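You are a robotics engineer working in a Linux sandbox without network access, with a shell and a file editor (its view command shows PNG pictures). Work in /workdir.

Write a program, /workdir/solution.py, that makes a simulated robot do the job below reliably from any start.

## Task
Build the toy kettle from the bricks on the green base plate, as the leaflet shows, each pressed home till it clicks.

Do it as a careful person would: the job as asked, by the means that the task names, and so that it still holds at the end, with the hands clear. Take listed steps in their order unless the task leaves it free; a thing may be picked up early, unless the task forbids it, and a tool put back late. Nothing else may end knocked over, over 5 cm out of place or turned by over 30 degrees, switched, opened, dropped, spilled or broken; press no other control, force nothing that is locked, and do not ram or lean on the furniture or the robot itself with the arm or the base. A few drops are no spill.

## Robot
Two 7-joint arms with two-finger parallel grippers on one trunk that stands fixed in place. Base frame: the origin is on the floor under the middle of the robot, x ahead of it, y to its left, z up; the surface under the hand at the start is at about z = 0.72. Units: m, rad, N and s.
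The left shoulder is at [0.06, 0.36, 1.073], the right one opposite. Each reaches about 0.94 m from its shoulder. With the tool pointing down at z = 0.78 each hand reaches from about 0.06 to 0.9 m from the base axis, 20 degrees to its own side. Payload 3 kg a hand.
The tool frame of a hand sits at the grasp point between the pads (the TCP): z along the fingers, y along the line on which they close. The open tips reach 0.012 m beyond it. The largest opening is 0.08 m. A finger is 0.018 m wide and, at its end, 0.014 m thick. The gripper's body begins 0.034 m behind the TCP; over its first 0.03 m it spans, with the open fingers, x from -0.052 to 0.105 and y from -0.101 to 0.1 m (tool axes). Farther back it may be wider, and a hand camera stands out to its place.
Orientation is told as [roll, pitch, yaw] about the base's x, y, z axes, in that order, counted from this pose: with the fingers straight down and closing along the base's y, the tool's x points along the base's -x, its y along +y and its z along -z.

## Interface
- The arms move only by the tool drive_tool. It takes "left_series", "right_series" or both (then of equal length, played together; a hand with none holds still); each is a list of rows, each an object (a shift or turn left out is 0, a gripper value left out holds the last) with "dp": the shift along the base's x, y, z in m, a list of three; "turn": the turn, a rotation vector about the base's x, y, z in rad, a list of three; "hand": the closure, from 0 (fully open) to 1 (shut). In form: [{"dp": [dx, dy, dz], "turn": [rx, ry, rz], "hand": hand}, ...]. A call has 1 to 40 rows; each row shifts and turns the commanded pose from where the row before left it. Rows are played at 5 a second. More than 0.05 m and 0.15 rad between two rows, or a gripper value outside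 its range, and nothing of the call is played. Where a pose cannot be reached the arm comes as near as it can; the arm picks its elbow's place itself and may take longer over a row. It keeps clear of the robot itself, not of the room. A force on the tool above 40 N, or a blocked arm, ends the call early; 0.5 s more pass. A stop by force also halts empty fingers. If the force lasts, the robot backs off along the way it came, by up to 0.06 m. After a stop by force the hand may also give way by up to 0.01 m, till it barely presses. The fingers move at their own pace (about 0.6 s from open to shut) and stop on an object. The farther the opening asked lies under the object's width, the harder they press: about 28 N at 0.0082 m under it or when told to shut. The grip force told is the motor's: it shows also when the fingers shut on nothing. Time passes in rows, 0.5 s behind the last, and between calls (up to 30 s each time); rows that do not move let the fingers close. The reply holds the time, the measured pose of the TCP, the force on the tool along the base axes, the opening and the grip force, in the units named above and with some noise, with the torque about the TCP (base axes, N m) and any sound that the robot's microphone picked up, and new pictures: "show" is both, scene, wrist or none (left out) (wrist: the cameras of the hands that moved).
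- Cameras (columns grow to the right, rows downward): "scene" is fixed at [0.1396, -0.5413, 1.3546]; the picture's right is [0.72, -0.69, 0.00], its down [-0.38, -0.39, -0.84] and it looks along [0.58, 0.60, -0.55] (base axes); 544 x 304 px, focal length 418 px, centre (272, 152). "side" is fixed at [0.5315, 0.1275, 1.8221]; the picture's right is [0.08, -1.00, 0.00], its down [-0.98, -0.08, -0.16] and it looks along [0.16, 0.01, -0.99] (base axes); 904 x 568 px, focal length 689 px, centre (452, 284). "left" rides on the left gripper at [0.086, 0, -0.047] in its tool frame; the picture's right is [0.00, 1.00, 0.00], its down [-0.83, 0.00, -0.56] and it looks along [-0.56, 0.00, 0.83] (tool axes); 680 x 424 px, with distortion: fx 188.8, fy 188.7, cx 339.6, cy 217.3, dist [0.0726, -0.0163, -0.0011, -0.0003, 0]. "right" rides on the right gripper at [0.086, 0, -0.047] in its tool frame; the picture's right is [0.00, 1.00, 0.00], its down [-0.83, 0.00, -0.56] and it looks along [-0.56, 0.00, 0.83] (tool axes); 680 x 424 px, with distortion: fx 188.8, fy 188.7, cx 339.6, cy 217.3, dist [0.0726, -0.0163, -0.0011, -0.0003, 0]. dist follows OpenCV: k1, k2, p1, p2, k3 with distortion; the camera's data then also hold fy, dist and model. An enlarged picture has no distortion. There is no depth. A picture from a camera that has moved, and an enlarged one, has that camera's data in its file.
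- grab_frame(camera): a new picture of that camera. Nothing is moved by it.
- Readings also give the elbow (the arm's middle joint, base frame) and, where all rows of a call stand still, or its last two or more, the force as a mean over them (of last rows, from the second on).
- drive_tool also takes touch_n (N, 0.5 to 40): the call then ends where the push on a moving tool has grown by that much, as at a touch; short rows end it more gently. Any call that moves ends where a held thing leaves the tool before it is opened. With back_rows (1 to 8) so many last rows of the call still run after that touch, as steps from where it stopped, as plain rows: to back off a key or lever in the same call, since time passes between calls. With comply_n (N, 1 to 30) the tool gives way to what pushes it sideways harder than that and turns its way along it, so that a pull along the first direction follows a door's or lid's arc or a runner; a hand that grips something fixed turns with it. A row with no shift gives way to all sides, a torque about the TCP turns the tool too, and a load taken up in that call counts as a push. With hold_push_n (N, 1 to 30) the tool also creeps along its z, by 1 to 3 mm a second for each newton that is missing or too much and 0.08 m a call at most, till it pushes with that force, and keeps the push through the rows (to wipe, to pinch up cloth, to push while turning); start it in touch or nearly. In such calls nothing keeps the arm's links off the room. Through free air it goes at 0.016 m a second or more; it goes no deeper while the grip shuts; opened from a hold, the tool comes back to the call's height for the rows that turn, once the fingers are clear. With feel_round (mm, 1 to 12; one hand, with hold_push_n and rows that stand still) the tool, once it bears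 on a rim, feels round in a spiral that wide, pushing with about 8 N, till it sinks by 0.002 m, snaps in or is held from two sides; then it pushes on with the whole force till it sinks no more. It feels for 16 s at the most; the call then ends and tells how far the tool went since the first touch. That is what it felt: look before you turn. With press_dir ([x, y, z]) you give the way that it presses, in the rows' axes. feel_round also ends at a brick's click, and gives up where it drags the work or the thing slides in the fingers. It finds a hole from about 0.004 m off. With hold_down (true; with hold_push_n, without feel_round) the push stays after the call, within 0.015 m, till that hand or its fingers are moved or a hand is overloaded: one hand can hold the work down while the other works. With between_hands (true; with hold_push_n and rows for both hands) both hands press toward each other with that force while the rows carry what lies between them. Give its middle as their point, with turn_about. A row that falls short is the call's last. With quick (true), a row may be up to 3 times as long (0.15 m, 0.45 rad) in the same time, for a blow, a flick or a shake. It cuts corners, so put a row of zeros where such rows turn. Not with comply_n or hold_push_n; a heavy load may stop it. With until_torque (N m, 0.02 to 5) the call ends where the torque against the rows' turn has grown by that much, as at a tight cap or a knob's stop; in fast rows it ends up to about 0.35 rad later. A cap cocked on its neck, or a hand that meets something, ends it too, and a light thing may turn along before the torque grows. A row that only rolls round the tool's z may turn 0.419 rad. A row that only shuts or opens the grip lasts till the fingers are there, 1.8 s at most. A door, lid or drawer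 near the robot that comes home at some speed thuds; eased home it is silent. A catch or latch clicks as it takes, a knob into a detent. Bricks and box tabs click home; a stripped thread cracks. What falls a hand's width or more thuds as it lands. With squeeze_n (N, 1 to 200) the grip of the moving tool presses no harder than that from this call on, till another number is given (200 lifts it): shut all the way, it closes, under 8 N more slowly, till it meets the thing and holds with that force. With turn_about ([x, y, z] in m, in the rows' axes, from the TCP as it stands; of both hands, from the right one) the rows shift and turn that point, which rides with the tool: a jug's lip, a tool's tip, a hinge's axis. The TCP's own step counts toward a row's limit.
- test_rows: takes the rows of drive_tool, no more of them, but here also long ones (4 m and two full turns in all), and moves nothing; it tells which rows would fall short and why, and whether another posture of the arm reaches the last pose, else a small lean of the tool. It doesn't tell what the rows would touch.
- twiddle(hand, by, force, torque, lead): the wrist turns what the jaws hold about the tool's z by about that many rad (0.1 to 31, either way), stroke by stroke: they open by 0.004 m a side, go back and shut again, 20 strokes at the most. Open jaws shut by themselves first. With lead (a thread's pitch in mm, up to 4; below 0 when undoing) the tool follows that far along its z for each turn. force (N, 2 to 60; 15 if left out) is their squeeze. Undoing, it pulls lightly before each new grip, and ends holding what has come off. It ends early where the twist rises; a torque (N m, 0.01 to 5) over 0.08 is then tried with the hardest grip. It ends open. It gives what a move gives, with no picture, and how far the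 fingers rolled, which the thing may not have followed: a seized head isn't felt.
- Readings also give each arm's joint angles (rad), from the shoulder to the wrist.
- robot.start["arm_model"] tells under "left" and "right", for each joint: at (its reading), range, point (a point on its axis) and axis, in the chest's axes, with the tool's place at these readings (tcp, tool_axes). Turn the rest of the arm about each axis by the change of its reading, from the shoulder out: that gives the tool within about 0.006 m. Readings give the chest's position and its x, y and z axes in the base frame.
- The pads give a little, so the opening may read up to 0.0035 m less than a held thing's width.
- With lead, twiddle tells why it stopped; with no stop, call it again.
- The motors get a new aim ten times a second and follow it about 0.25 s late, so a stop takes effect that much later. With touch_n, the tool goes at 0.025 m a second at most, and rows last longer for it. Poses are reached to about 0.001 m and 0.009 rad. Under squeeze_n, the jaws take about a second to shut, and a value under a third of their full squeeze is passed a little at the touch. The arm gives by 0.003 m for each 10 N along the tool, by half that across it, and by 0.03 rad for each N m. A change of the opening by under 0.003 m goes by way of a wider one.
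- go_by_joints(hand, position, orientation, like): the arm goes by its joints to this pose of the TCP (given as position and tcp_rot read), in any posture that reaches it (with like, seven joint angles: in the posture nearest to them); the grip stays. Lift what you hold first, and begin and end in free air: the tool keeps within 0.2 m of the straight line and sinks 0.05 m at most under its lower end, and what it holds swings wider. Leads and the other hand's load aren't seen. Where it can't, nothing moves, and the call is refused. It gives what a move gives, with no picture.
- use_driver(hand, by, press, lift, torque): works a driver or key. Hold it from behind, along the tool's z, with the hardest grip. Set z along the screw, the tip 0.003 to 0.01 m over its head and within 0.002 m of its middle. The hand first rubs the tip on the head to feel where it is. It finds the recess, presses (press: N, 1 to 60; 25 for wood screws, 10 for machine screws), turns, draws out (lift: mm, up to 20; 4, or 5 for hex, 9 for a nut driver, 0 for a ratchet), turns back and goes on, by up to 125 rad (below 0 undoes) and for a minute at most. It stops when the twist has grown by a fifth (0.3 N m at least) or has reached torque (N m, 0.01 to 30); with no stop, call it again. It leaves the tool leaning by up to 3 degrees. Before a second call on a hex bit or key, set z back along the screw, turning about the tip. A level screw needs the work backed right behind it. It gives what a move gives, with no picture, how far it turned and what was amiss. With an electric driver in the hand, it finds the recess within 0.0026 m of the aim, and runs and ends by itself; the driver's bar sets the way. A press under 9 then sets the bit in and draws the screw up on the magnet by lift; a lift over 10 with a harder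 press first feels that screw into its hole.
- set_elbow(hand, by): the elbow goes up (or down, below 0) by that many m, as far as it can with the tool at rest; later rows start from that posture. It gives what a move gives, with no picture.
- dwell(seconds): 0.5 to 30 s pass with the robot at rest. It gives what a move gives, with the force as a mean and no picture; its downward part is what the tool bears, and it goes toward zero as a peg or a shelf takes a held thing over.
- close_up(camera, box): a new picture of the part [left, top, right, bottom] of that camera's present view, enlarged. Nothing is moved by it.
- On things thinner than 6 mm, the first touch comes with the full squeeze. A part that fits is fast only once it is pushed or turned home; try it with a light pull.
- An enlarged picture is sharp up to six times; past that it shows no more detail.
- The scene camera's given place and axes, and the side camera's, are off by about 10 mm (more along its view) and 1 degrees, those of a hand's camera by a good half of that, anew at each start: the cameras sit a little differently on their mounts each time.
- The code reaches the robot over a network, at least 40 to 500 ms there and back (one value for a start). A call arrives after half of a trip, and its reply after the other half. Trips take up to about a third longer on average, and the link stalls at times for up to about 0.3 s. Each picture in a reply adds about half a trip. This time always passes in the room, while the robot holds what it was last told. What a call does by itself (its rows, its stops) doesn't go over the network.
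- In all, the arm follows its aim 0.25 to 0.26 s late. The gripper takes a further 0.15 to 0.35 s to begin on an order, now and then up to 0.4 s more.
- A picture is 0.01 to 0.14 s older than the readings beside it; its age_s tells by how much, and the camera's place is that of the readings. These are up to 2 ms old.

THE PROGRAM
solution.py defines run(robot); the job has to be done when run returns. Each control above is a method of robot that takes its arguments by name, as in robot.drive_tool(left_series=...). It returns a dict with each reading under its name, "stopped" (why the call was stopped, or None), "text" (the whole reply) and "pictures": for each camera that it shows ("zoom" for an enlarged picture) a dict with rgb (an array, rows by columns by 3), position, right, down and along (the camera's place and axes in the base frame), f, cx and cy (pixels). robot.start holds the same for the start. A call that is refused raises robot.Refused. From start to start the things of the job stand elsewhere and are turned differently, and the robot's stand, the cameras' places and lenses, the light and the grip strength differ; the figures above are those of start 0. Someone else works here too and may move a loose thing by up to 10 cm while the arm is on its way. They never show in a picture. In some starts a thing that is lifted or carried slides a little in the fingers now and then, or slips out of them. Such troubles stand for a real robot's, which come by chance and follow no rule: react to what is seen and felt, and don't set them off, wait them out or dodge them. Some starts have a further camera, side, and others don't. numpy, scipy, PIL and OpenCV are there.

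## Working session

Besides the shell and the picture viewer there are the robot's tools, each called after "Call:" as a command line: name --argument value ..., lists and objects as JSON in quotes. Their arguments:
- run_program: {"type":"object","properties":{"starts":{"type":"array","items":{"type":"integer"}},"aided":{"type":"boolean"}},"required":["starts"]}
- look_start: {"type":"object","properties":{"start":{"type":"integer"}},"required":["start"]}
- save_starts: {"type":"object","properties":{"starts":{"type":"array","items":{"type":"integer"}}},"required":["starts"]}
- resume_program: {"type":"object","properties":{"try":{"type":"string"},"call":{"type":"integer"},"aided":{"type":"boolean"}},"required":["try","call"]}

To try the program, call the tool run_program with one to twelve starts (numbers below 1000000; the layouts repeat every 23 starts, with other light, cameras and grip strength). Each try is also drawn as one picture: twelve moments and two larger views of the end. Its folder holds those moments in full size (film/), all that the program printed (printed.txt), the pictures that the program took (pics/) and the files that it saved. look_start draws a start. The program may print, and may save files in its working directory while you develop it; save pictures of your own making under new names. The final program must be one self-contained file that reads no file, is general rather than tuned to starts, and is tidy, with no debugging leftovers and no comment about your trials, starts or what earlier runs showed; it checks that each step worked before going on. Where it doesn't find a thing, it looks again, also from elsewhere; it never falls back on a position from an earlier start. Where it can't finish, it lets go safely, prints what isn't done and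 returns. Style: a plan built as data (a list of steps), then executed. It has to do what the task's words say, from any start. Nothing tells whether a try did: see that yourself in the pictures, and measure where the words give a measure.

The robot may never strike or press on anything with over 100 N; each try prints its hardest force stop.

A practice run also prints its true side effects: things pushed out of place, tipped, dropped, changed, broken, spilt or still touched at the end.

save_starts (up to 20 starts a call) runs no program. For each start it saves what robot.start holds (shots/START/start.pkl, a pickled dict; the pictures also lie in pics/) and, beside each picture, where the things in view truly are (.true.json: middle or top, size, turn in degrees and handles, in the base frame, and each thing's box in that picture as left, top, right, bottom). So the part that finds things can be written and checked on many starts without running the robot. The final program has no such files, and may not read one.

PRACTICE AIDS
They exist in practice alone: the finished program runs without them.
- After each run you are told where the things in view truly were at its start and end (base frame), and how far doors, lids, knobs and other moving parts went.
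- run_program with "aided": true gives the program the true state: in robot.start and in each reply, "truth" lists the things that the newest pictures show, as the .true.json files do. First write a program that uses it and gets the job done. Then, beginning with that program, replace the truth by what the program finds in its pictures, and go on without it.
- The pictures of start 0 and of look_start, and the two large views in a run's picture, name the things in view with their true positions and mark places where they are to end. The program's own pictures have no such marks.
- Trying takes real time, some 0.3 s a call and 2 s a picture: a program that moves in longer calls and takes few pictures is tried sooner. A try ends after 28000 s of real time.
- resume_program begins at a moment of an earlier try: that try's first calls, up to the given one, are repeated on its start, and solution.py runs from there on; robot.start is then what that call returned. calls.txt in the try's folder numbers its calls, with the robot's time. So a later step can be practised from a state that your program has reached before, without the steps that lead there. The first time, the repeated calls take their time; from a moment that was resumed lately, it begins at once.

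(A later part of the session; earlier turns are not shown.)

```bash
cd /workdir && cat src/e_planning.py src/f_hand.py
```

```text
# ---------------------------------------------------------------------------- the gripper and its reach

DOWN = np.diag([-1.0, 1.0, -1.0])
TIP, PAD, FINGER, WIDEST = 0.0124, 0.0092, 0.015, 0.08
FLANGE, WRIST_OFFSET, ARM_LENGTH = 0.207, 0.088, 0.719
ROLL_MIDDLE, ROLL_RANGE = np.radians(-45), np.radians(152)
HAND_BOXES = [((-0.020, -0.102, -0.046), (0.020, 0.102, -0.034)),
              ((-0.031, -0.104, -0.100), (0.031, 0.104, -0.044)),
              ((-0.054, -0.030, -0.095), (0.000, 0.030, -0.044)),
              ((0.000, -0.018, -0.095), (0.112, 0.018, -0.038)),
              ((-0.055, -0.055, -0.300), (0.055, 0.055, -0.095))]


def tool_pose(position, yaw, pitch=0.0, roll=0.0):
    """The camera looks along the yaw; a pitch points the fingers back, under the camera."""
    return frame(position, rot_z(yaw) @ rot([0, pitch, 0]) @ rot([roll, 0, 0]) @ DOWN)


def finger_boxes(opening):
    inner = opening / 2
    boxes = np.array([((-PAD, inner, -0.008), (PAD, inner + FINGER, TIP)),
                      ((-0.010, inner, -0.016), (0.010, inner + 0.020, -0.008)),
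                      ((-0.011, inner, -0.034), (0.011, inner + 0.026, -0.016))])
    return np.vstack([boxes, np.sort(boxes * [1, -1, 1], axis=1)])


def box_gap(pose, boxes, points):
    """The least distance, up to 0.05 m, between some points and boxes given by two corners."""
    local = apply(inverse(pose), points)
    local = local[np.all((local > boxes.min(axis=(0, 1)) - 0.05) & (local < boxes.max(axis=(0, 1)) + 0.05), axis=1)]
    outside = np.maximum(np.maximum(boxes[:, 0] - local[:, None], local[:, None] - boxes[:, 1]), 0)
    return np.sqrt(np.min(np.sum(outside ** 2, axis=2), initial=0.05 ** 2))


def gripper_gap(tool, opening, points):
    return box_gap(tool, np.vstack([finger_boxes(opening), HAND_BOXES]), points)


def lowest(pose, boxes):
    up = pose[2, :3]
    return pose[2, 3] + np.minimum(boxes[:, 0] * up, boxes[:, 1] * up).sum(axis=1).min()


def swing_and_yaw(tool):
    axis = np.cross(-UP, tool[:3, 2])
    swing = unit(axis) * np.arcsin(min(np.linalg.norm(axis), 1.0))
    return swing, heading(rot(-swing) @ tool[:3, :3] @ DOWN)


@dataclass(eq=False)
class Arm:
    side: str
    shoulder: np.ndarray

    @property
    def sign(self):
        return 1 if self.side == "left" else -1

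    def outward(self, point):
        return unit((point - self.shoulder) * [1, 1, 0])

    def posture(self, tool):
        """The reach that is left over at a pose, and the wrist's roll from the middle of its range."""
        fingers = tool[:3, 2]
        flange = tool[:3, 3] - FLANGE * fingers - self.shoulder
        across = flange - flange @ fingers * fingers
        spare = ARM_LENGTH - np.hypot(flange @ fingers, np.linalg.norm(across) - WRIST_OFFSET)
        roll = np.arctan2(across @ tool[:3, 1], across @ tool[:3, 0]) + np.pi
        return spare, wrap(self.sign * roll - ROLL_MIDDLE)

    def elbow_lean(self, tool, elbow):
        """How far the elbow would lean away from the trunk with the wrist's roll in the middle."""
        line = unit(tool[:3, 3] - FLANGE * tool[:3, 2] - self.shoulder)
        left = unit(np.cross(UP, line))
        lean = np.arctan2(self.sign * (elbow - self.shoulder) @ left, (elbow - self.shoulder) @ np.cross(line, left))
        return lean + 0.11 * self.posture(tool)[1]

    def reaches(self, tool, spare=0.006):
        left_over, roll = self.posture(tool)
        return left_over > spare and abs(roll) < ROLL_RANGE

    def between(self, start, goal, stride, turn):
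        """Poses on the straight way to a goal, turning the way round that the wrist allows."""
        (swing, yaw), (goal_swing, goal_yaw) = swing_and_yaw(start), swing_and_yaw(goal)
        first, last = self.outward(start[:3, 3]), self.outward(goal[:3, 3])
        rolled = self.sign * (self.posture(goal)[1] - self.posture(start)[1]) + np.arcsin(np.cross(first, last)[2])
        spin = rolled + wrap(goal_yaw - yaw - rolled)
        shift = goal[:3, 3] - start[:3, 3]
        count = max(np.linalg.norm(shift) / stride, (abs(spin) + np.linalg.norm(goal_swing - swing)) / turn)
        shares = np.linspace(0, 1, max(int(np.ceil(count - 1e-6)), 1) + 1)[1:]
        return [frame(start[:3, 3] + s * shift, rot(swing + s * (goal_swing - swing)) @ rot_z(yaw + s * spin) @ DOWN)
                for s in shares]


# ---------------------------------------------------------------------------- planning

SIDE_ROOM = 0.005
BUILDING_SPARE = 0.012
EASY_SPARE = 0.028


class Setback(Exception):
    """Something went other than planned; the step may be tried again."""


@dataclass(frozen=True, eq=False)
class Grip:
    """A way to take a part: the tool's pose in the part's frame before and after the fingers close."""
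    before: np.ndarray
    after: np.ndarray
    width: float
    opening: float
    cost: float = 0.0


def leaflet_points(pose, above=0.0):
    """Points on the leaflet's sheet and on the sides of its stand."""
    across, up = np.linspace(-0.5, 0.5, 43) * LEAFLET_WIDTH, np.arange(above, LEAFLET_LENGTH + 0.005, 0.01)
    sheet = [[x, 0, 0] + v * LEAFLET_RISE for x, v in product(across, up)]
    sides = [[x, y, v * LEAFLET_RISE[2]] for x, v in product(across[[0, -1]], up)
             for y in np.arange(v * LEAFLET_RISE[1], LEAFLET_DEPTH, 0.012)]
    return apply(pose, np.vstack([sheet, sides]))


@cache
def carrying_grips(shape):
    """The ways to take a part only to lay it elsewhere, the plainest first."""
    grips = []
    long = shape.half[0] > 2 * PITCH
    for quarter in range(4):
        along, width = shape.half[quarter % 2], 2 * shape.half[1 - quarter % 2]
        room = max(along - 0.006 - 0.006 * long, 0.0)
        slides = np.linspace(-room, room, 7 if long else 3 if room > 0.005 else 1)
        skews = (0,) if long else (0, -15, 15, -28, 28)
        for slide, pitch, skew, roll in product(slides, (0, -12, 12, 20, 28, 36, 44), skews, (0, -10, 10, -18, 18)):
            tilts = np.radians([pitch, roll])
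            extent = 2 * (width / 2 * np.cos(np.radians(skew)) + along * abs(np.sin(np.radians(skew))))
            opening = extent + shape.height * abs(np.sin(tilts[1])) + 2 * SIDE_ROOM
            if opening > WIDEST or (roll and skew):
                continue
            poses = []
            for yaw, side in ((quarter * np.pi / 2 + np.radians(skew), tilts[1]), (quarter * np.pi / 2, 0.0)):
                pose = tool_pose(rot_z(yaw) @ [slide, 0, 0], yaw, tilts[0], side)
                low = shape is YELLOW or (shape.sloped and quarter % 2) or roll
                poses.append(shifted(pose, UP * ((0.0015 if low else 0.003) - lowest(pose, finger_boxes(opening)))))
            cost = (abs(pitch) / 12 + abs(skew) / 9 + abs(roll) / 3 + abs(slide) / max(along, 0.01) * 1.5
                    + 2 * (shape.sloped and quarter % 2))
            if not (roll and shape.height < 0.01):
                grips.append(Grip(*poses, width, opening, cost))
    return sorted(grips, key=lambda grip: grip.cost)


@dataclass
class Table:
    """What is known of the table, and the plans that follow from it."""
    builder: Arm
    helper: Arm
    level: float = 0.72
    edge: float = None
    plate: np.ndarray = None
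    leaflet: np.ndarray = None
    fixed: np.ndarray = field(default_factory=lambda: np.zeros((0, 3)))
    loose: list = field(default_factory=list)
    built: list = field(default_factory=list)

    @property
    def wanted(self):
        return [brick for brick in KETTLE if brick not in self.built]

    def model(self, bricks=None, plate=None):
        plate = self.plate if plate is None else plate
        return [Part(BASE, plate), *(brick.on(plate) for brick in (self.built if bricks is None else bricks))]

    def obstacles(self, without=None, model=None):
        model = model or (self.model() if self.plate is not None else [])
        return np.vstack([self.fixed, *(part.skin for part in self.loose + model if part is not without)])

    def free(self, arm, tool, opening, obstacles, gap=0.003):
        return (arm.reaches(tool) and lowest(tool, np.array(HAND_BOXES)) > self.level + 0.008
                and gripper_gap(tool, opening, obstacles) > gap)

    def working_place(self):
        """Where the plate has to lie for the building hand to reach all that is still to be set."""
        def spare(plate):
            tools = (brick.on(plate).pose @ tool_pose([brick.grip, 0, brick.tips + TIP], 0) for brick in self.wanted)
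            return min((self.builder.posture(tool)[0] for tool in tools), default=1.0)

        place = self.plate
        if spare(place) < BUILDING_SPARE + 0.004:
            while spare(place) < EASY_SPARE + 0.004 * len(self.wanted) ** 0.5:
                place = shifted(place, -0.004 * self.builder.outward(place[:3, 3]))
        return place

    def plate_way(self):
        """The plate at some places between where it lies and where it is needed."""
        shift = self.working_place()[:3, 3] - self.plate[:3, 3]
        shares = np.linspace(0, 1, int(np.linalg.norm(shift) / 0.015) + 2) if shift.any() else ()
        return [Part(BASE, shifted(self.plate, share * shift)) for share in shares]

    def building_grips(self, brick, plate):
        """The grips with which a brick can be set in its place."""
        place, shape = brick.on(plate).pose, brick.shape
        width = 2 * shape.half[1]
        slides = (0, -PITCH, PITCH) if shape.half[0] > 2 * PITCH else (0,)
        for slide, flipped in product(slides, (False, True)):
            tool = tool_pose([brick.grip + slide, 0, brick.tips + TIP], np.pi * (brick.turned != flipped))
            if self.builder.reaches(place @ tool):
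                yield Grip(tool, tool, width, width + 2 * SIDE_ROOM, flipped + 2 * bool(slide))

    def direct_pick(self, brick, parts, plate, gap=0.003):
        """The best (part, grip) by which the building hand takes one of these parts for a brick."""
        model = self.model([b for b in KETTLE if b in self.built or KETTLE.index(b) < KETTLE.index(brick)], plate)
        options = []
        for part in (part for part in parts if part.shape is brick.shape):
            obstacles = self.obstacles(part, model)
            for grip, turn in product(self.building_grips(brick, plate), range(part.shape.symmetry)):
                tool = frame(axes=rot_z(2 * np.pi * turn / part.shape.symmetry)) @ grip.before
                if self.free(self.builder, part.pose @ tool, grip.opening, obstacles, gap):
                    roll = self.builder.posture(part.pose @ tool)[1]
                    options.append((grip.cost + 0.1 * abs(roll), part, replace(grip, before=tool)))
        return min(options, key=lambda option: option[0])[1:] if options else None

    def awkward(self):
        """The (part, brick) pairs whose part has to be laid elsewhere before it can be used."""
        plate, way = self.working_place(), self.plate_way()
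        unused, unserved = list(self.loose), []
        for brick in self.wanted:
            clear = [part for part in unused if footprint_gap(part, way) > 0.008]
            pick = self.direct_pick(brick, clear, plate, 0.003 if brick is self.wanted[0] else 0.0045)
            if pick:
                unused.remove(pick[0])
            else:
                unserved.append(brick)
        pairs = []
        for part in sorted(unused, key=lambda part: part.pose[0, 3]):
            brick = next((brick for brick in unserved if brick.shape is part.shape), None)
            if brick:
                unserved.remove(brick)
                pairs.append((part, brick))
        return pairs

    def places_for(self, part):
        """Free poses on the table for a part, the nearest and roomiest first."""
        others = [other for other in self.loose if other is not part] + [Part(BASE, self.plate), *self.plate_way()]
        points = np.vstack([self.fixed[self.fixed[:, 2] < self.level + 0.03], *(other.skin for other in others)])
        nearest = cKDTree(points[:, :2])
        spots = np.array(list(product(self.edge + np.arange(0.024, 0.24, 0.012), np.arange(-0.3, 0.53, 0.015))))
        outline = part.shape.skin[part.shape.skin[:, 2] == 0][::2]
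        places = []
        for yaw in np.arange(0, 2 * np.pi, np.radians(22.5)):
            rims = spots[:, None] + (outline @ rot_z(yaw).T)[:, :2]
            gaps = nearest.query(rims, distance_upper_bound=0.045)[0].min(axis=1)
            fits = (gaps > 0.012) & (rims[..., 0].min(axis=1) > self.edge + 0.006)
            costs = (np.linalg.norm(spots - part.pose[:2, 3], axis=1) + 0.02 * abs(wrap(yaw - heading(part.pose)))
                     + 8 * np.maximum(0.032 - gaps, 0) + np.maximum(self.edge + 0.025 - rims[..., 0].min(axis=1), 0) * 4)
            places += [(cost, spot, yaw) for cost, spot in zip(costs[fits], spots[fits])]
        for _, spot, yaw in sorted(places, key=lambda place: place[0]):
            yield frame([*spot, self.level], rot_z(yaw))

    def relay(self, part, brick):
        """(arm, grip, place) to lay a part where it serves for a brick, or at least nearer to that."""
        obstacles = self.obstacles(part)
        takes = []
        for arm in (self.builder, self.helper):
            grips = (grip for grip in carrying_grips(part.shape)
                     if self.free(arm, part.pose @ grip.before, grip.opening, obstacles))
            takes += [(arm, grip) for grip in islice(grips, 3)]
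        takes.sort(key=lambda take: take[1].cost + 0.5 * (take[0] is self.helper))
        takes = [take for take in takes if take[1].cost < takes[0][1].cost + 2.6]
        plate = self.working_place()
        plain = [grip for grip in carrying_grips(part.shape) if grip.cost == 0]
        handy = any(arm is self.builder and grip.cost == 0 for arm, grip in takes)
        halfway = None
        for place in self.places_for(part) if takes else ():
            if self.builder.posture(place @ plain[0].before)[0] < 0.02:
                continue
            for arm, grip in takes:
                tool = place @ grip.after
                if (arm.reaches(tool, 0.015) and tool[:3, 2] @ arm.outward(tool[:3, 3]) > -0.05
                        and self.free(arm, tool, grip.width + 2 * SIDE_ROOM, obstacles, 0.008)):
                    laid = Part(part.shape, place)
                    after = replace(self, loose=[laid if other is part else other for other in self.loose])
                    if after.direct_pick(brick, [laid], plate, 0.0048 if part.shape.sloped else 0.005):
                        return arm, grip, place
                    if not (halfway or handy) and any(
                            self.free(self.builder, place @ way.before, way.opening, obstacles, 0.008) for way in plain):
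                        halfway = arm, grip, place
                    break
        return halfway

    def sliding_touch(self, shift):
        """(tool pose, opening) with both fingertips on the model, from which it can be slid by a shift."""
        points = np.vstack([part.hull for part in self.model()])
        obstacles = self.obstacles()
        options = []
        for x, y, yaw, opening in product(np.arange(-2, 3) * PITCH, np.arange(-4, 5) * PITCH / 2,
                                          (np.pi / 2, -np.pi / 2), (0.066, 0.034, 0.0)):
            tool = self.plate @ tool_pose([x, y, 0], yaw)
            local = apply(inverse(tool), points)
            tops = [points[(np.abs(local[:, 0]) < PAD - 0.002)
                           & (np.abs(side * local[:, 1] - (opening + FINGER) / 2) < FINGER / 2 - 0.002), 2]
                    for side in (1, -1)]
            heights = [top.max(initial=0.0) for top in tops]
            tool[2, 3] = heights[0] + TIP
            if (min(heights) > 0 and np.ptp(heights) < 0.001 and self.builder.reaches(shifted(tool, shift), 0.01)
                    and self.builder.reaches(tool, 0.01)
                    and self.free(self.builder, shifted(tool, 0.004 * UP), opening, obstacles)):
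                sideways = abs(np.cross(tool[:3, 3] - self.plate[:3, 3], unit(shift))[2])
                options.append((2 * sideways + np.hypot(x, y) - opening / 2, tool, opening))
        return min(options, key=lambda option: option[0])[1:] if options else None

    def route(self, arm, start, goal, opening, held=None):
        """Waypoints over everything to a goal, as low as that allows."""
        obstacles = self.obstacles()

        def clear(tool):
            load = tool @ held.pose if held else None
            return (arm.posture(tool)[0] > 0 and gripper_gap(tool, opening, obstacles) > 0.008
                    and (not held or box_gap(load, held.shape.box[None], obstacles) > 0.008))

        def underside(tool):
            low = lowest(tool, np.vstack([finger_boxes(opening), HAND_BOXES]))
            return min(low, lowest(tool @ held.pose, held.shape.box[None])) if held else low

        for height in self.level + np.arange(0.033, 0.35, 0.008):
            first, last = (shifted(tool, UP * max(height - underside(tool), 0)) for tool in (start, goal))
            turn_last, turn_first = frame(last[:3, 3], first[:3, :3]), frame(first[:3, 3], last[:3, :3])
            drawn_in = shifted(turn_first, -0.08 * arm.outward(first[:3, 3]))
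            for way in ([first, last], [first, turn_last, last], [first, turn_first, last], [first, drawn_in, last]):
                if all(arm.reaches(tool, 0) for tool in way[1:-1]) and all(
                        clear(tool) and underside(tool) > self.level + 0.03
                        for a, b in zip(way, way[1:]) for tool in [a, *arm.between(a, b, 0.012, 0.12)]):
                    return way + [goal]
        raise Setback("no free way for the hand")


def footprint_gap(part, others):
    """How far a part on the table stays from the ground that others cover."""
    return min((box_gap(other.pose, other.shape.box[None], part.skin) for other in others), default=1.0)


# ---------------------------------------------------------------------------- moving

CAMERA_PLACE = np.array([0.0858, 0.0, -0.0473])
MOST_ROWS = 40
STIFFNESS = 1800.0
LIGHT_LOAD = 3.5
PRESS_SLANT = 0.3      # the arm gives outward under a load, so a press aims inward by this slope
ELBOW_LEAN, ELBOW_PLAY = -0.3, 0.17
ELBOW_SWING = np.array([-1.2, 0.0, 1.6, 0.0, -1.4, 0.0, 0.9])


class Link:
    """The robot with its newest readings."""

    def __init__(self, robot):
        self.robot, self.reading = robot, robot.start

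    def drive(self, **arguments):
        self.reading = self.robot.drive_tool(**arguments)
        return self.reading

    def go_by_joints(self, **arguments):
        self.reading = self.robot.go_by_joints(**arguments)


class Hand:
    """One arm in motion, with its fingers and its camera."""

    def __init__(self, link, side):
        self.link, self.side = link, side
        start = link.robot.start
        offset = [0.06, 0.36 if side == "left" else -0.36, 0.0]
        self.arm = Arm(side, start["chest position"] + offset @ np.array(start["chest axes"]))
        self.aim, self.drift = self.pose, np.zeros(6)
        self.lens = start["pictures"][side]
        self.camera_offset = self.lens["position"] - apply(self.pose, CAMERA_PLACE)
        self.mount = inverse(self.pose) @ self.view(self.lens, np.eye(4)).given
        self.seat = np.eye(4)
        self.held = None

    @property
    def pose(self):
        turn = Rotation.from_euler("xyz", self.link.reading[f"{self.side}_tcp_rot"])
        return frame(self.link.reading[f"{self.side}_position"], turn.as_matrix() @ DOWN)

    @property
    def opening(self):
        return self.link.reading[f"{self.side}_opening"]

    @property
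    def clicked(self):
        return any("heard" in line and "click" in line for line in self.link.reading["text"].splitlines())

    def play(self, poses, closure=None, **options):
        """Go through the poses, one to a row. Tells whether a touch or a force ended that early."""
        rows = []
        for pose in poses:
            step = difference(pose, self.aim) - self.drift
            rows.append({"dp": step[:3].tolist(), "turn": step[3:].tolist()})
            self.aim, self.drift = pose, np.zeros(6)
        if closure is not None:
            rows[0]["hand"] = closure
        for first in range(0, len(rows), MOST_ROWS):
            stopped = self.link.drive(**{f"{self.side}_series": rows[first:first + MOST_ROWS]}, **options)["stopped"]
            if stopped:
                self.aim = self.pose
            if self.held and self.opening < 0.012:
                self.held = None
                raise Setback("the part slipped out of the fingers")
            if stopped:
                return True
        return False

    def follow(self, waypoints, opening=None):
        """Go through free air, with a halt at each waypoint.

        The arm lands up to a millimetre off by chance, so only a share of the error is made up in the next call.
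        """
        poses = [self.aim]
        for waypoint in waypoints:
            if not np.allclose(waypoint, poses[-1], atol=1e-4):
                poses += self.arm.between(poses[-1], waypoint, 0.025 if self.held else 0.04, 0.12) + [waypoint]
        if self.play(poses[1:] + [poses[-1]], None if opening is None else 1 - opening / WIDEST):
            raise Setback("the hand met something on its way")
        error = difference(self.pose, self.aim)
        if np.linalg.norm(error[:3]) > 0.006 or np.linalg.norm(error[3:]) > 0.025:
            self.aim = self.pose
            if self.play(self.arm.between(self.aim, poses[-1], 0.02, 0.1) + [poses[-1]] * 2) \
                    or np.linalg.norm(difference(self.pose, self.aim)[:3]) > 0.006:
                raise Setback("the arm does not get where it should")
        else:
            self.drift = error * (0.75 if len(poses) > 5 else 0.4)

    def lower(self, depth, force, stride=0.002):
        """Go down until the tool meets a force."""
        return self.play(self.arm.between(self.aim, shifted(self.aim, -depth * UP), stride, 0.1), touch_n=force)

    def press(self, force, gap, wiggle=0.0):
        """Close a gap, press with a force and ease off again. Tells whether it clicked and how low the tool got.

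        With a wiggle, the tool first circles that far round under a light load, so that the studs find their holes.
        """
        way = (-UP - PRESS_SLANT * self.arm.outward(self.aim[:3, 3])) / STIFFNESS
        start, load, clicked = shifted(self.aim, -gap * UP), LIGHT_LOAD, False
        deep = shifted(start, load * way)
        rows = self.arm.between(self.aim, start, 0.001, 0.1) + self.arm.between(start, deep, 0.0015, 0.1)
        if wiggle:
            radii = wiggle * np.r_[np.linspace(0.3, 1, 14), np.ones(3), 0.5]
            rows += [shifted(deep, rot_z(0.8 * row) @ [radius, 0, 0]) for row, radius in enumerate(radii)]
        for _ in range(5):
            goal = shifted(deep, (force - load) * way)
            stopped = self.play(rows + self.arm.between(deep, goal, 0.002, 0.1) + [goal] * 2)
            deep, rows, load = goal, [], self.link.reading[f"{self.side}_force"][2]
            clicked |= self.clicked
            if stopped or clicked or load > force - 2:
                break
        lowest_pose = self.pose
        if not stopped:
            self.play(self.arm.between(deep, frame(lowest_pose[:3, 3], start[:3, :3]), 0.004, 0.1))
        return clicked, lowest_pose[2, 3]

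    @property
    def elbow_error(self):
        return self.arm.elbow_lean(self.pose, np.array(self.link.reading[f"{self.side}_elbow"])) - ELBOW_LEAN

    @property
    def reaching_out(self):
        """Whether the upper arm leans forward enough for the elbow's lean to be well defined."""
        return self.link.reading[f"{self.side}_joint angles"][1] > 0.3

    def tuck_elbow(self):
        """Swing the elbow a little towards the trunk, so that it stays clear of the room."""
        reading, side = self.link.reading, self.side
        like = reading[f"{side}_joint angles"] - self.elbow_error * ELBOW_SWING
        self.link.go_by_joints(hand=side, position=list(reading[f"{side}_position"]),
                               orientation=list(reading[f"{side}_tcp_rot"]), like=like.tolist())
        self.aim, self.drift = self.pose, np.zeros(6)

    def rise(self, height):
        self.follow([shifted(self.aim, height * UP)])

    def set_fingers(self, opening):
        if opening:
            self.held = None
        self.play([self.aim] * 2, 1 - opening / WIDEST)

    def view(self, picture, seat):
        return View({**picture, "position": picture["position"] - self.camera_offset}, seat)

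    def look(self, points, margin=0.01):
        """A picture enlarged so that it just holds these points."""
        local = apply(inverse(self.pose @ self.mount @ self.seat), points)
        depth = np.maximum(local[:, 2:], 0.02)
        flat = np.clip(np.vstack([(local[:, :2] + side * margin) / depth for side in (1, -1)]), -1.5, 1.5)
        spread = np.sum(flat ** 2, axis=1, keepdims=True)
        k1, k2 = self.lens["dist"][:2]
        pixels = flat * (1 + k1 * spread + k2 * spread ** 2) * self.lens["f"] + [self.lens["cx"], self.lens["cy"]]
        size = np.array(self.lens["rgb"].shape[1::-1])
        half = size / 2 * np.clip(np.max(np.ptp(pixels, axis=0) / size), 1 / 6, 0.85)
        middle = np.clip((pixels.min(axis=0) + pixels.max(axis=0)) / 2, half, size - half)
        box = np.r_[middle - half, middle + half].round().astype(int).tolist()
        view = self.view(self.link.robot.close_up(camera=self.side, box=box)["pictures"]["zoom"], self.seat)
        view.tool = view.given @ inverse(self.mount)
        view.occluders = [(view.tool @ frame(box.mean(axis=0)), np.ptp(box, axis=0) / 2 + 0.0007)
                          for box in finger_boxes(self.opening)]
        return view

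    def facing(self, point, distance, yaw, pitch=0.0, roll=0.0):
        """A pose from which the camera looks at a point, drawn in as far as the arm needs."""
        tool = tool_pose((0, 0, 0), yaw, pitch, roll)
        tool = shifted(tool, point - apply(tool @ self.mount, [0, 0, distance]))
        while self.arm.posture(tool)[0] < 0.04:
            tool = shifted(tool, -0.005 * self.arm.outward(tool[:3, 3]))
        return tool
```

```bash
cd /workdir && cat src/g_job.py
```

```text
# ---------------------------------------------------------------------------- the job

TRIES = 2
HOVER = 0.055
ENGAGED = 0.003         # how high a part stands that has found its studs but has not clicked
WIGGLE = 0.0025
IN_FINGERS = np.array([0.01, 0.0005, 0.005, 0.005, 0.2, 0.005])
CALIBRATION_VIEWS = {"left": [(20, 0, 0), (-40, 20, 0), (-90, 0, 0), (-135, 0, 0), (-70, -15, -20)],
                     "right": [(40, 0, 0), (100, 0, 0)]}
LOOKOUTS = {"left": [(0.68, 0.30, 0), (0.72, 0.40, -90), (0.68, 0.12, 0), (0.74, 0.22, 80)],
            "right": [(0.68, -0.12, 0), (0.70, -0.26, 90), (0.68, -0.32, 0), (0.70, -0.10, -60)]}
SEARCH_OFFSETS = np.array([(0, 0), (0, 0), (1, 0), (-1, 0), (0, 1), (0, -1), (1, 1), (-1, -1), (1, -1), (-1, 1)]) * 0.0008


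def patch_of_table(x, y, level, half_x, half_y):
    return np.array([(x + a * half_x, y + b * half_y, level) for a, b in product((-1, 1), repeat=2)])


class Job:
    def __init__(self, robot):
        link = Link(robot)
        self.left, self.right = self.hands = Hand(link, "left"), Hand(link, "right")
        self.table = Table(self.left.arm, self.right.arm)
        self.home = None

    # ------------------------------------------------------------------------ getting about

    def rest_pose(self, hand):
        return tool_pose([0.66, 0.39 * hand.arm.sign, self.table.level + 0.22], 0)

    def travel(self, hand, goal, opening=None):
        other = self.right if hand is self.left else self.left
        if np.linalg.norm(other.pose[:3, 3] - self.rest_pose(other)[:3, 3]) > 0.03:
            self.move(other, self.rest_pose(other))
        if abs(hand.elbow_error) > ELBOW_PLAY and not hand.held and hand.reaching_out:
            hand.rise(max(self.table.level + 0.16 - hand.aim[2, 3], 0.0))
            hand.tuck_elbow()
        self.move(hand, goal, opening)

    def move(self, hand, goal, opening=None):
        widest = max(hand.opening, opening or 0.0)
        first, *rest = self.table.route(hand.arm, hand.aim, goal, widest, hand.held)
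        if first[2, 3] > hand.aim[2, 3] + 0.002 and opening is not None:
            hand.follow([first])
        hand.follow([first, *rest], opening)

    def lookout(self, hand, number):
        x, y, yaw = LOOKOUTS[hand.side][number]
        self.travel(hand, tool_pose([x, y, self.table.level + 0.25], np.radians(yaw)), WIDEST)
        return hand.look(patch_of_table(0.76, y, self.table.level, 0.2, 0.25))

    # ------------------------------------------------------------------------ looking

    def sight_plate(self):
        """The base plate as seen from the first lookout that shows it."""
        for number, hand in product(range(4), self.hands):
            plate = find_plate(self.lookout(hand, number), self.table.level)
            if plate:
                return plate
        raise Setback("the base plate is nowhere to be seen")

    def calibrate_cameras(self):
        table = self.table
        plate, sightings = self.sight_plate(), []
        plate.pose[2, 3] = table.level
        for hand in self.hands:
            for angles in CALIBRATION_VIEWS[hand.side]:
                self.travel(hand, hand.facing(plate.centre, 0.24, *np.radians(angles)))
                view = hand.look(plate.hull, 0.025)
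                seen = find_plate(view, table.level, 0.7)
                if seen:
                    sightings.append((hand.side, view, seen))
        sides = [side for side, _, _ in sightings]
        if sides.count("left") < 4 or "right" not in sides:
            raise Setback("too few good views of the base plate")
        seats, pose, misfit = calibrate(sightings)
        if misfit > 0.9:
            raise Setback("the views of the base plate disagree")
        for hand in self.hands:
            hand.seat = seats[hand.side]
        table.level = pose[2, 3]
        table.plate = self.home = turned_like(Part(BASE, pose), -np.pi / 2).pose

    def locate_leaflet(self):
        table = self.table
        for ahead, apart in ((0.68, 0.15), (0.62, 0.10), (0.66, 0.22)):
            views = []
            for hand in self.hands[::-1]:
                y = table.plate[1, 3] + hand.arm.sign * apart
                self.travel(hand, tool_pose([ahead, y, table.level + 0.24], 0, np.radians(-30)), WIDEST)
                views.append(hand.look(patch_of_table(1.05, table.plate[1, 3], table.level + 0.05, 0.2, 0.3), 0.05))
            table.leaflet = find_leaflet(views, table.level, Part(BASE, table.plate))
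            if table.leaflet is not None:
                table.fixed = leaflet_points(table.leaflet)
                table.edge = find_table_edge(self.lookout(self.left, 0), table.level)
                return
        raise Setback("the leaflet is nowhere to be seen")

    def parts_in(self, view, least=SURE):
        table = self.table
        return find_parts(view, table.level, table.model(), [leaflet_points(table.leaflet, 0.03)], table.loose, least)

    def inspect(self, hand, points, margin):
        """Look closely at a place, and bring the list of loose parts up to date with what is there."""
        table = self.table
        view = hand.look(points, margin)
        found = self.parts_in(view)
        unseen = [part for part in table.loose if not any(part.overlaps(other) for other in found)
                  and not (view.shows(part) and view.share(part) < 0.2)]
        wanted = [brick.shape for brick in table.wanted]
        table.loose = []
        for part in found + unseen:
            if part.shape in wanted:
                wanted.remove(part.shape)
                table.loose.append(part)
        return [part for part in found if part in table.loose]

    def survey(self, hands=None):
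        """Look from one place after another until all loose parts are known."""
        table = self.table

        def complete():
            return len(table.loose) == len(table.wanted)

        for number, thorough in ((0, False), (0, True), (1, True), (2, True), (3, True)):
            for hand in hands or self.hands:
                if complete():
                    return
                for hint in self.parts_in(self.lookout(hand, number), LIKELY):
                    if not any(hint.shape is part.shape and hint.overlaps(part) for part in table.loose):
                        self.inspect(hand, hint.hull, 0.03)
                middle = LOOKOUTS[hand.side][number][1]
                for x, y in product((0.84, 0.74, 0.64), middle + np.array([0, -0.13, 0.13])):
                    if thorough and not complete():
                        self.inspect(hand, patch_of_table(x, y, table.level + 0.01, 0.07, 0.085), 0.0)
        if not complete():
            raise Setback("some loose parts are nowhere to be seen")

    def measure_model(self, view, others=(), reach=0.004):
        """Take the model's pose from a view; tells whether the view shows it where it was expected."""
        model = self.table.model()
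        seen = fit(view, model, [*others, *self.table.loose], reach=reach)
        if seen.quality >= SURE:
            self.table.plate = frame([*seen.pose[:2, 3], self.table.level], rot_z(heading(seen.pose)))
        return seen.quality >= SURE

    def refind_model(self):
        table = self.table
        before = table.plate
        table.plate = turned_like(self.sight_plate(), heading(before)).pose
        jump = (table.plate[:3, 3] - before[:3, 3]) * [1, 1, 0]
        if np.linalg.norm(jump) > 0.02:
            self.home = shifted(self.home, jump)

    # ------------------------------------------------------------------------ handling

    def take(self, hand, part, grip):
        table = self.table
        self.travel(hand, shifted(part.pose @ grip.before, HOVER * UP), grip.opening)
        found = [seen for seen in self.inspect(hand, part.hull, 0.035) if seen.shape is part.shape and seen.overlaps(part)]
        if not found:
            table.loose = [other for other in table.loose if other is not part]
            raise Setback(f"the {part.shape.name} is not where it was")
        pose = turned_like(found[0], heading(part.pose)).pose
        tool = frame([*pose[:2, 3], table.level], rot_z(heading(pose))) @ grip.before
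        if (abs(wrap(heading(pose) - heading(part.pose))) > 0.2 or hand.arm.posture(tool)[0] < 0.002
                or gripper_gap(tool, grip.opening, table.obstacles(found[0])) < 0.001):
            raise Setback(f"the {part.shape.name} lies otherwise than it seemed")
        above = part.shape.box[1, 2] + 0.004
        hand.follow([shifted(tool, above * UP)])
        if hand.lower(above, 5.0, 0.004):
            if hand.pose[2, 3] > tool[2, 3] + 0.004:
                raise Setback(f"the fingers landed on something at the {part.shape.name}")
            hand.rise(0.001)
        hand.set_fingers(0.0)
        table.loose.remove(found[0])
        if not grip.width - 0.005 < hand.opening < grip.width + 0.004:
            raise Setback(f"the fingers missed the {part.shape.name}")
        miss = apply(inverse(hand.pose), tool[:3, 3]) * [1, 0, 1]
        hand.held = Part(part.shape, frame(miss) @ inverse(grip.after))

    def lay(self, hand, place):
        """Lay the held part on the table."""
        shape, tool = hand.held.shape, place @ inverse(hand.held.pose)
        self.travel(hand, shifted(tool, 0.034 * UP))
        self.inspect(hand, apply(place, shape.hull), 0.02)
        if footprint_gap(Part(shape, place), self.table.loose) < 0.004:
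            raise Setback("the place for the part is no longer free")
        hand.lower(0.034 + 0.004, 3.0, 0.003)
        hand.set_fingers(min(hand.opening + 2 * SIDE_ROOM, WIDEST))
        hand.rise(HOVER)
        laid = Part(shape, place)
        self.table.loose.append(laid)
        if not any(seen.shape is shape and seen.overlaps(laid) for seen in self.inspect(hand, laid.hull, 0.035)):
            self.table.loose = [part for part in self.table.loose if part is not laid]
            raise Setback(f"the {shape.name} is not where it was laid")

    def slide_plate(self, goal):
        """Slide the model over the table under the fingertips."""
        table, hand = self.table, self.left
        for _ in range(3):
            shift = goal[:3, 3] - table.plate[:3, 3]
            if np.linalg.norm(shift) < 0.012:
                return
            touch = next(filter(None, (table.sliding_touch(share * shift) for share in (1, 0.85, 0.7, 0.5))), None)
            if not touch:
                raise Setback("there is no place to touch the model")
            on_plate = inverse(table.plate) @ touch[0]
            self.travel(hand, shifted(touch[0], HOVER * UP), touch[1])
            self.check_model(hand)
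            tool = table.plate @ on_plate
            while not hand.arm.reaches(shifted(tool, shift), 0.008):
                shift = 0.9 * shift
            hand.follow([shifted(tool, 0.008 * UP)])
            if not hand.lower(0.014, 3.0):
                raise Setback("the fingertips missed the model")
            pushed = shifted(hand.aim, -0.003 * UP)
            hand.play([pushed, *hand.arm.between(pushed, shifted(pushed, shift), 0.005, 0.1)])
            table.plate = shifted(table.plate, (hand.pose[:3, 3] - tool[:3, 3]) * [1, 1, 0])
            hand.rise(0.1)
            view = hand.look(Part(BASE, table.plate).hull, 0.03)
            seen = find_plate(view, table.level)
            if seen:
                table.plate = turned_like(seen, heading(table.plate)).pose
            if not self.measure_model(view):
                raise Setback("the model did not follow the fingertips")

    def check_model(self, hand):
        view = hand.look(np.vstack([part.hull for part in self.table.model()]))
        if not self.measure_model(view):
            raise Setback("the model is not where it was")
        return view

    def make_ready(self):
        """Lay parts within easy reach, and draw the plate in where it lies too far out."""
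        table = self.table
        for _ in range(3 * len(table.wanted) + 3):
            self.survey()
            relays = ((part, table.relay(part, brick)) for part, brick in table.awkward())
            part, relay = next(((part, relay) for part, relay in relays if relay), (None, None))
            if not relay:
                break
            arm, grip, place = relay
            hand = self.left if arm is table.builder else self.right
            self.take(hand, part, grip)
            self.lay(hand, place)
        if table.plate_way():
            if min(footprint_gap(part, table.plate_way()[1:]) for part in table.loose) < 0.002:
                raise Setback("parts lie in the way of the base plate")
            self.slide_plate(table.working_place())

    # ------------------------------------------------------------------------ building

    def measure_both(self, brick):
        """See the held part and the model in one picture. Tells whether the model hangs on that part."""
        table, hand = self.table, self.left
        load = Part(brick.shape, hand.pose @ hand.held.pose)
        view = hand.look(np.vstack([load.hull, brick.on(table.plate).hull]), 0.018)
        load = Part(brick.shape, view.tool @ hand.held.pose)
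        seen = fit(view, [load], freedom=IN_FINGERS, axes=view.tool[:3, :3], reach=0.002)
        if seen.quality < 0.7:
            slid = (view.tool @ frame([x, 0, z], rot([0, pitch, 0])) @ hand.held.pose
                    for x, z, pitch in product((-0.01, -0.005, 0, 0.005, 0.01), (0, 0.005), (-0.2, 0, 0.2)))
            seen = max([seen, *(fit(view, [Part(brick.shape, pose)], freedom=IN_FINGERS, axes=view.tool[:3, :3])
                                for pose in slid)], key=lambda part: part.quality)
        if seen.quality < SURE:
            raise Setback(f"the {brick.shape.name} is not as it should be in the fingers")
        risen = seen.pose[2, 3] - load.pose[2, 3]
        hand.held = Part(brick.shape, inverse(view.tool) @ shifted(seen.pose, -risen * UP * (abs(risen) < 0.0015)))
        if self.measure_model(view, [seen]):
            return False
        hanging = table.model(plate=shifted(table.plate, seen.pose[:3, 3] - brick.on(table.plate).pose[:3, 3] - ENGAGED * UP))
        if fit(view, hanging, [seen], ANY_WAY, reach=0.004).quality < SURE:
            raise Setback("the model is not where it was")
        return True

    def seat(self, brick):
        """Bring the held part on to its studs and press. Tells whether it clicked."""
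        table, hand = self.table, self.left
        beside = [other for other in table.built if other.layer == brick.layer
                  and footprint_gap(brick.on(table.plate), [other.on(table.plate)]) < 0.002]
        away = sum(np.sign(brick.column - other.column) for other in beside) * 0.0025
        above = max([other.shape.height for other in beside], default=0.0) + STUD_HEIGHT + 0.006

        def tool(height, along=0.0, across=0.0):
            place = shifted(brick.on(table.plate).pose, table.plate[:3, :3] @ [along, across, height])
            return place @ inverse(hand.held.pose)

        self.travel(hand, tool(above + 0.01, away))
        hand.follow([tool(above, away)])
        self.measure_both(brick)
        if beside:
            hand.follow([tool(above, away)])
            if hand.lower(above - STUD_HEIGHT - 0.003, 3.0, 0.004):
                raise Setback(f"the {brick.shape.name} met something on its way down")
        engaged = False
        for along, across in SEARCH_OFFSETS:
            hand.follow([tool(STUD_HEIGHT + 0.0015, along, across)])
            clicked, low = hand.press(20.0, 0.0015, 0.0 if engaged else WIGGLE)
            height = low - tool(0)[2, 3]
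            print("seat", brick.shape.name, clicked, round(height * 1e3, 2))
            if clicked or height < ENGAGED / 2:
                return True
            if engaged or height < ENGAGED + 0.0002:
                return False
            hand.follow([tool(STUD_HEIGHT + 0.005)])
            engaged = self.measure_both(brick)
        raise Setback(f"the {brick.shape.name} does not find its studs")

    def press_home(self, brick):
        """Press a part that sits on its studs home with the closed fingertips."""
        table, hand = self.table, self.left
        top = brick.on(table.plate).pose @ tool_pose([brick.grip, 0, brick.shape.box[1, 2] + TIP], 0)
        top = frame(top[:3, 3], hand.aim[:3, :3])
        hand.follow([shifted(top, 0.012 * UP)], 0.0)
        hand.follow([shifted(top, 0.005 * UP)])
        clicked, low = hand.press(37.0, 0.002)
        print("home", brick.shape.name, clicked, round((low - top[2, 3]) * 1e3, 2))
        hand.rise(HOVER)
        return clicked or low - top[2, 3] < 0.0014

    def build(self, brick):
        table, hand = self.table, self.left
        self.make_ready()
        pick = table.direct_pick(brick, table.loose, table.plate)
        if not pick:
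            raise Setback(f"the {brick.shape.name} cannot be reached")
        self.take(hand, *pick)
        clicked = self.seat(brick)
        hand.set_fingers(pick[1].opening)
        hand.rise(HOVER)
        table.built.append(brick)
        self.check_model(hand)
        if not clicked:
            clicked = self.press_home(brick)
            self.check_model(hand)
        if not clicked:
            raise Setback(f"the {brick.shape.name} did not click")

    def put_plate_back(self):
        if np.linalg.norm(self.home[:2, 3] - self.table.plate[:2, 3]) > 0.025:
            self.slide_plate(self.home)

    def withdraw(self):
        for hand in self.hands:
            self.move(hand, self.rest_pose(hand), WIDEST)

    def recover(self):
        for hand in self.hands:
            if hand.pose[2, 3] < self.table.level + 0.12:
                hand.set_fingers(min(hand.opening + 2 * SIDE_ROOM, WIDEST))
                hand.rise(HOVER)


PLAN = [
    ("calibrate the hand cameras on the base plate", Job.calibrate_cameras, ()),
    ("locate the leaflet", Job.locate_leaflet, ()),
    ("find the loose parts", Job.survey, ()),
    *((f"set the {brick.shape.name} at column {brick.column + 1}", Job.build, (brick,)) for brick in KETTLE),
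    ("slide the model back to where the plate lay", Job.put_plate_back, ()),
    ("take the hands away", Job.withdraw, ()),
]


def run(robot):
    job = Job(robot)
    for number, (name, action, arguments) in enumerate(PLAN):
        for _ in range(TRIES):
            try:
                action(job, *arguments)
                break
            except Setback as setback:
                print(f"Setback while trying to {name}: {setback}")
                job.recover()
        else:
            print("Not done:", "; ".join(name for name, _, _ in PLAN[number:]))
            return
    print("The kettle is built.")
```

```bash
cd /workdir && cat tmp/v.py tmp/t9.py L; ls runs; W=170 ./L 024 | grep -n -E "SNAP|seat|home|END" | head -70
```

```text
import sys,pickle,cv2,numpy as np
exec(open('/workdir/tmp/vis.py').read())
def loadview(r):
    rgb=cv2.imdecode(r['jpg'],1)[:,:,::-1]; g=r['given']
    v=View(dict(rgb=rgb,position=g[:3,3],right=g[:3,0],down=g[:3,1],along=g[:3,2],f=r['focal'],cx=r['middle'][0]+.5,cy=r['middle'][1]+.5),inverse(g)@r['pose'],r['occ'])
    v.tool=r['tool']
    v.model=[] if r['plate'] is None else [Part(BASE,r['plate'])]+[b.on(r['plate']) for b in KETTLE[:r['built']]]
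    v.loose=[Part(LOOSE_SHAPES[i],p) for i,p in r['loose']]; v.level=r['level']
    v.held=[] if not r['held'] else [Part(LOOSE_SHAPES[r['held'][0]],r['tool']@r['held'][1])]
    return v
def views(run): return pickle.load(open(glob.glob(f'/workdir/runs/{run}*')[0]+'/views.pkl','rb'))
if __name__=='__main__' and len(sys.argv)>2:
    V=views(sys.argv[1]); ims=[]
    for a in sys.argv[2:]:
        v=loadview(V[int(a.rstrip('r'))]); im=draw(v,[] if a[-1]=='r' else v.model+v.loose+v.held)
        cv2.putText(im,a,(5,20),0,.6,(0,0,255),2); ims.append(im)
    mont(ims,'/workdir/tmp/g.png',1 if len(ims)==1 else 2 if len(ims)<7 else 3,680 if len(ims)<5 else 560 if len(ims)<7 else 440)
import sys,re; a=sys.argv[1:]; sys.argv=sys.argv[:1]
exec(open('/workdir/tmp/v.py').read())
for run in a:
  V=views(run); log=open(glob.glob(f'/workdir/runs/{run}*')[0]+'/log.txt').read()
  for i,h in re.findall(r'ENGAGED VIEW (\d+)\n.*?PRINT seat .* (\S+)\n',log):
    if float(h)>3.4: continue
    v=loadview(V[int(i)]); b=KETTLE[V[int(i)]['built']]
    out=[]
    for zs,ps,zm in ((.005,.2,.0002),(.0004,.01,.0002),(.0002,.005,.0002),(.0001,.005,.0001),(.0002,.005,.0004)):
        H=fit(v,v.held,v.model,freedom=np.array([.01,.0005,zs,.005,ps,.005]),axes=v.tool[:3,:3],reach=0.002)
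        m=fit(v,v.model,[H],freedom=np.array([.02,.02,zm,.001,.001,.5]),reach=0.004)
        d=inverse(m.pose)@H.pose; t=b.on(np.eye(4)).pose
        out.append(f'| q{H.quality:.2f} {(d[0,3]-t[0,3])*1e3:5.2f} {(d[2,3]-t[2,3])*1e3-float(h):5.2f}')
    print(i,b.shape.name[:10],*out)
#!/bin/bash
# ./L RUN [from-call] [to-call]: compact log
awk -v a=${2:-0} -v b=${3:-99999} '{n=substr($2,2)+0} n>=a && n<=b' runs/$1*/log.txt | sed -E 's/ +/ /g; s/\[ /[/g; s/ \]/]/g; s/^ ?[0-9.]+ //; s/ el[-0-9.]+\/[-0-9.]+//' | cut -c1-${W:-220}
003_start2
004_start2
005_start20
006_start0
007_start0
008_start0
009_start9
010_start9
011_start9
012_start1
012_start4
012_start5
013_start0
013_start11
013_start12
013_start13
013_start15
013_start19
013_start2
013_start20
013_start22
013_start3
013_start6
013_start8
014_start0
015_start0
016_start0
017_start0
018_start0
019_start0
020_start0
021_start0
022_start0
023_start1
024_start0
1:#148 SNAP 148 step 3
3:#148 SNAP 148 step 3
13:#154 seat <red two-by-six c1>
31:#163 PRINT seat red two-by-six brick False 2.8
38:#166 press_home <red two-by-six c1>
44:#171 PRINT home red two-by-six brick True 0.08
50:#173 SNAP 173 step 4
52:#173 SNAP 173 step 4
61:#178 seat <red two-by-eig c1>
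79:#187 PRINT seat red two-by-eight brick False 3.1
86:#190 press_home <red two-by-eig c1>
93:#196 PRINT home red two-by-eight brick False -0.12
99:#198 SNAP 198 step 5
101:#198 SNAP 198 step 5
110:#203 seat <white two-by-t c3>
128:#212 PRINT seat white two-by-two brick False 4.4
142:#218 PRINT seat white two-by-two brick True -0.0
149:#221 SNAP 221 step 6
151:#221 SNAP 221 step 6
160:#226 seat <red sloped bri c1>
192:#237 PRINT seat red sloped brick False 0.38
199:#240 SNAP 240 step 7
201:#240 SNAP 240 step 7
210:#245 seat <red sloped bri c5>
229:#255 PRINT seat red sloped brick True 0.2
236:#258 SNAP 258 step 8
238:#258 SNAP 258 step 8
247:#263 seat <yellow two-by- c3>
264:#271 PRINT seat yellow two-by-two plate True 0.0
271:#274 SNAP 274 step 9
273:#274 SNAP 274 step 9
282:#279 seat <red sloped bri c7>
314:#290 PRINT seat red sloped brick False 0.61
321:#293 SNAP 293 step 10
323:#293 SNAP 293 step 10
332:#298 seat <blue one-by-tw c2>
351:#308 PRINT seat blue one-by-two brick True -0.01
358:#311 SNAP 311 step 11
360:#311 SNAP 311 step 11
369:#316 seat <blue one-by-tw c5>
388:#326 PRINT seat blue one-by-two brick False 6.1
402:#332 PRINT seat blue one-by-two brick False 6.5
428:#338 PRINT seat blue one-by-two brick True 0.01
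435:#341 SNAP 341 step 12
437:#341 SNAP 341 step 12
446:#346 seat <yellow two-by- c8>
463:#354 PRINT seat yellow two-by-two plate True 0.34
470:#357 SNAP 357 step 13
472:#357 SNAP 357 step 13
481:#362 seat <blue arch bric c2>
498:#370 PRINT seat blue arch brick True 0.1
505:#373 SNAP 373 step 14
506:#373 SNAP 373 step 15
510:#375 END real 594 cpu 14
```

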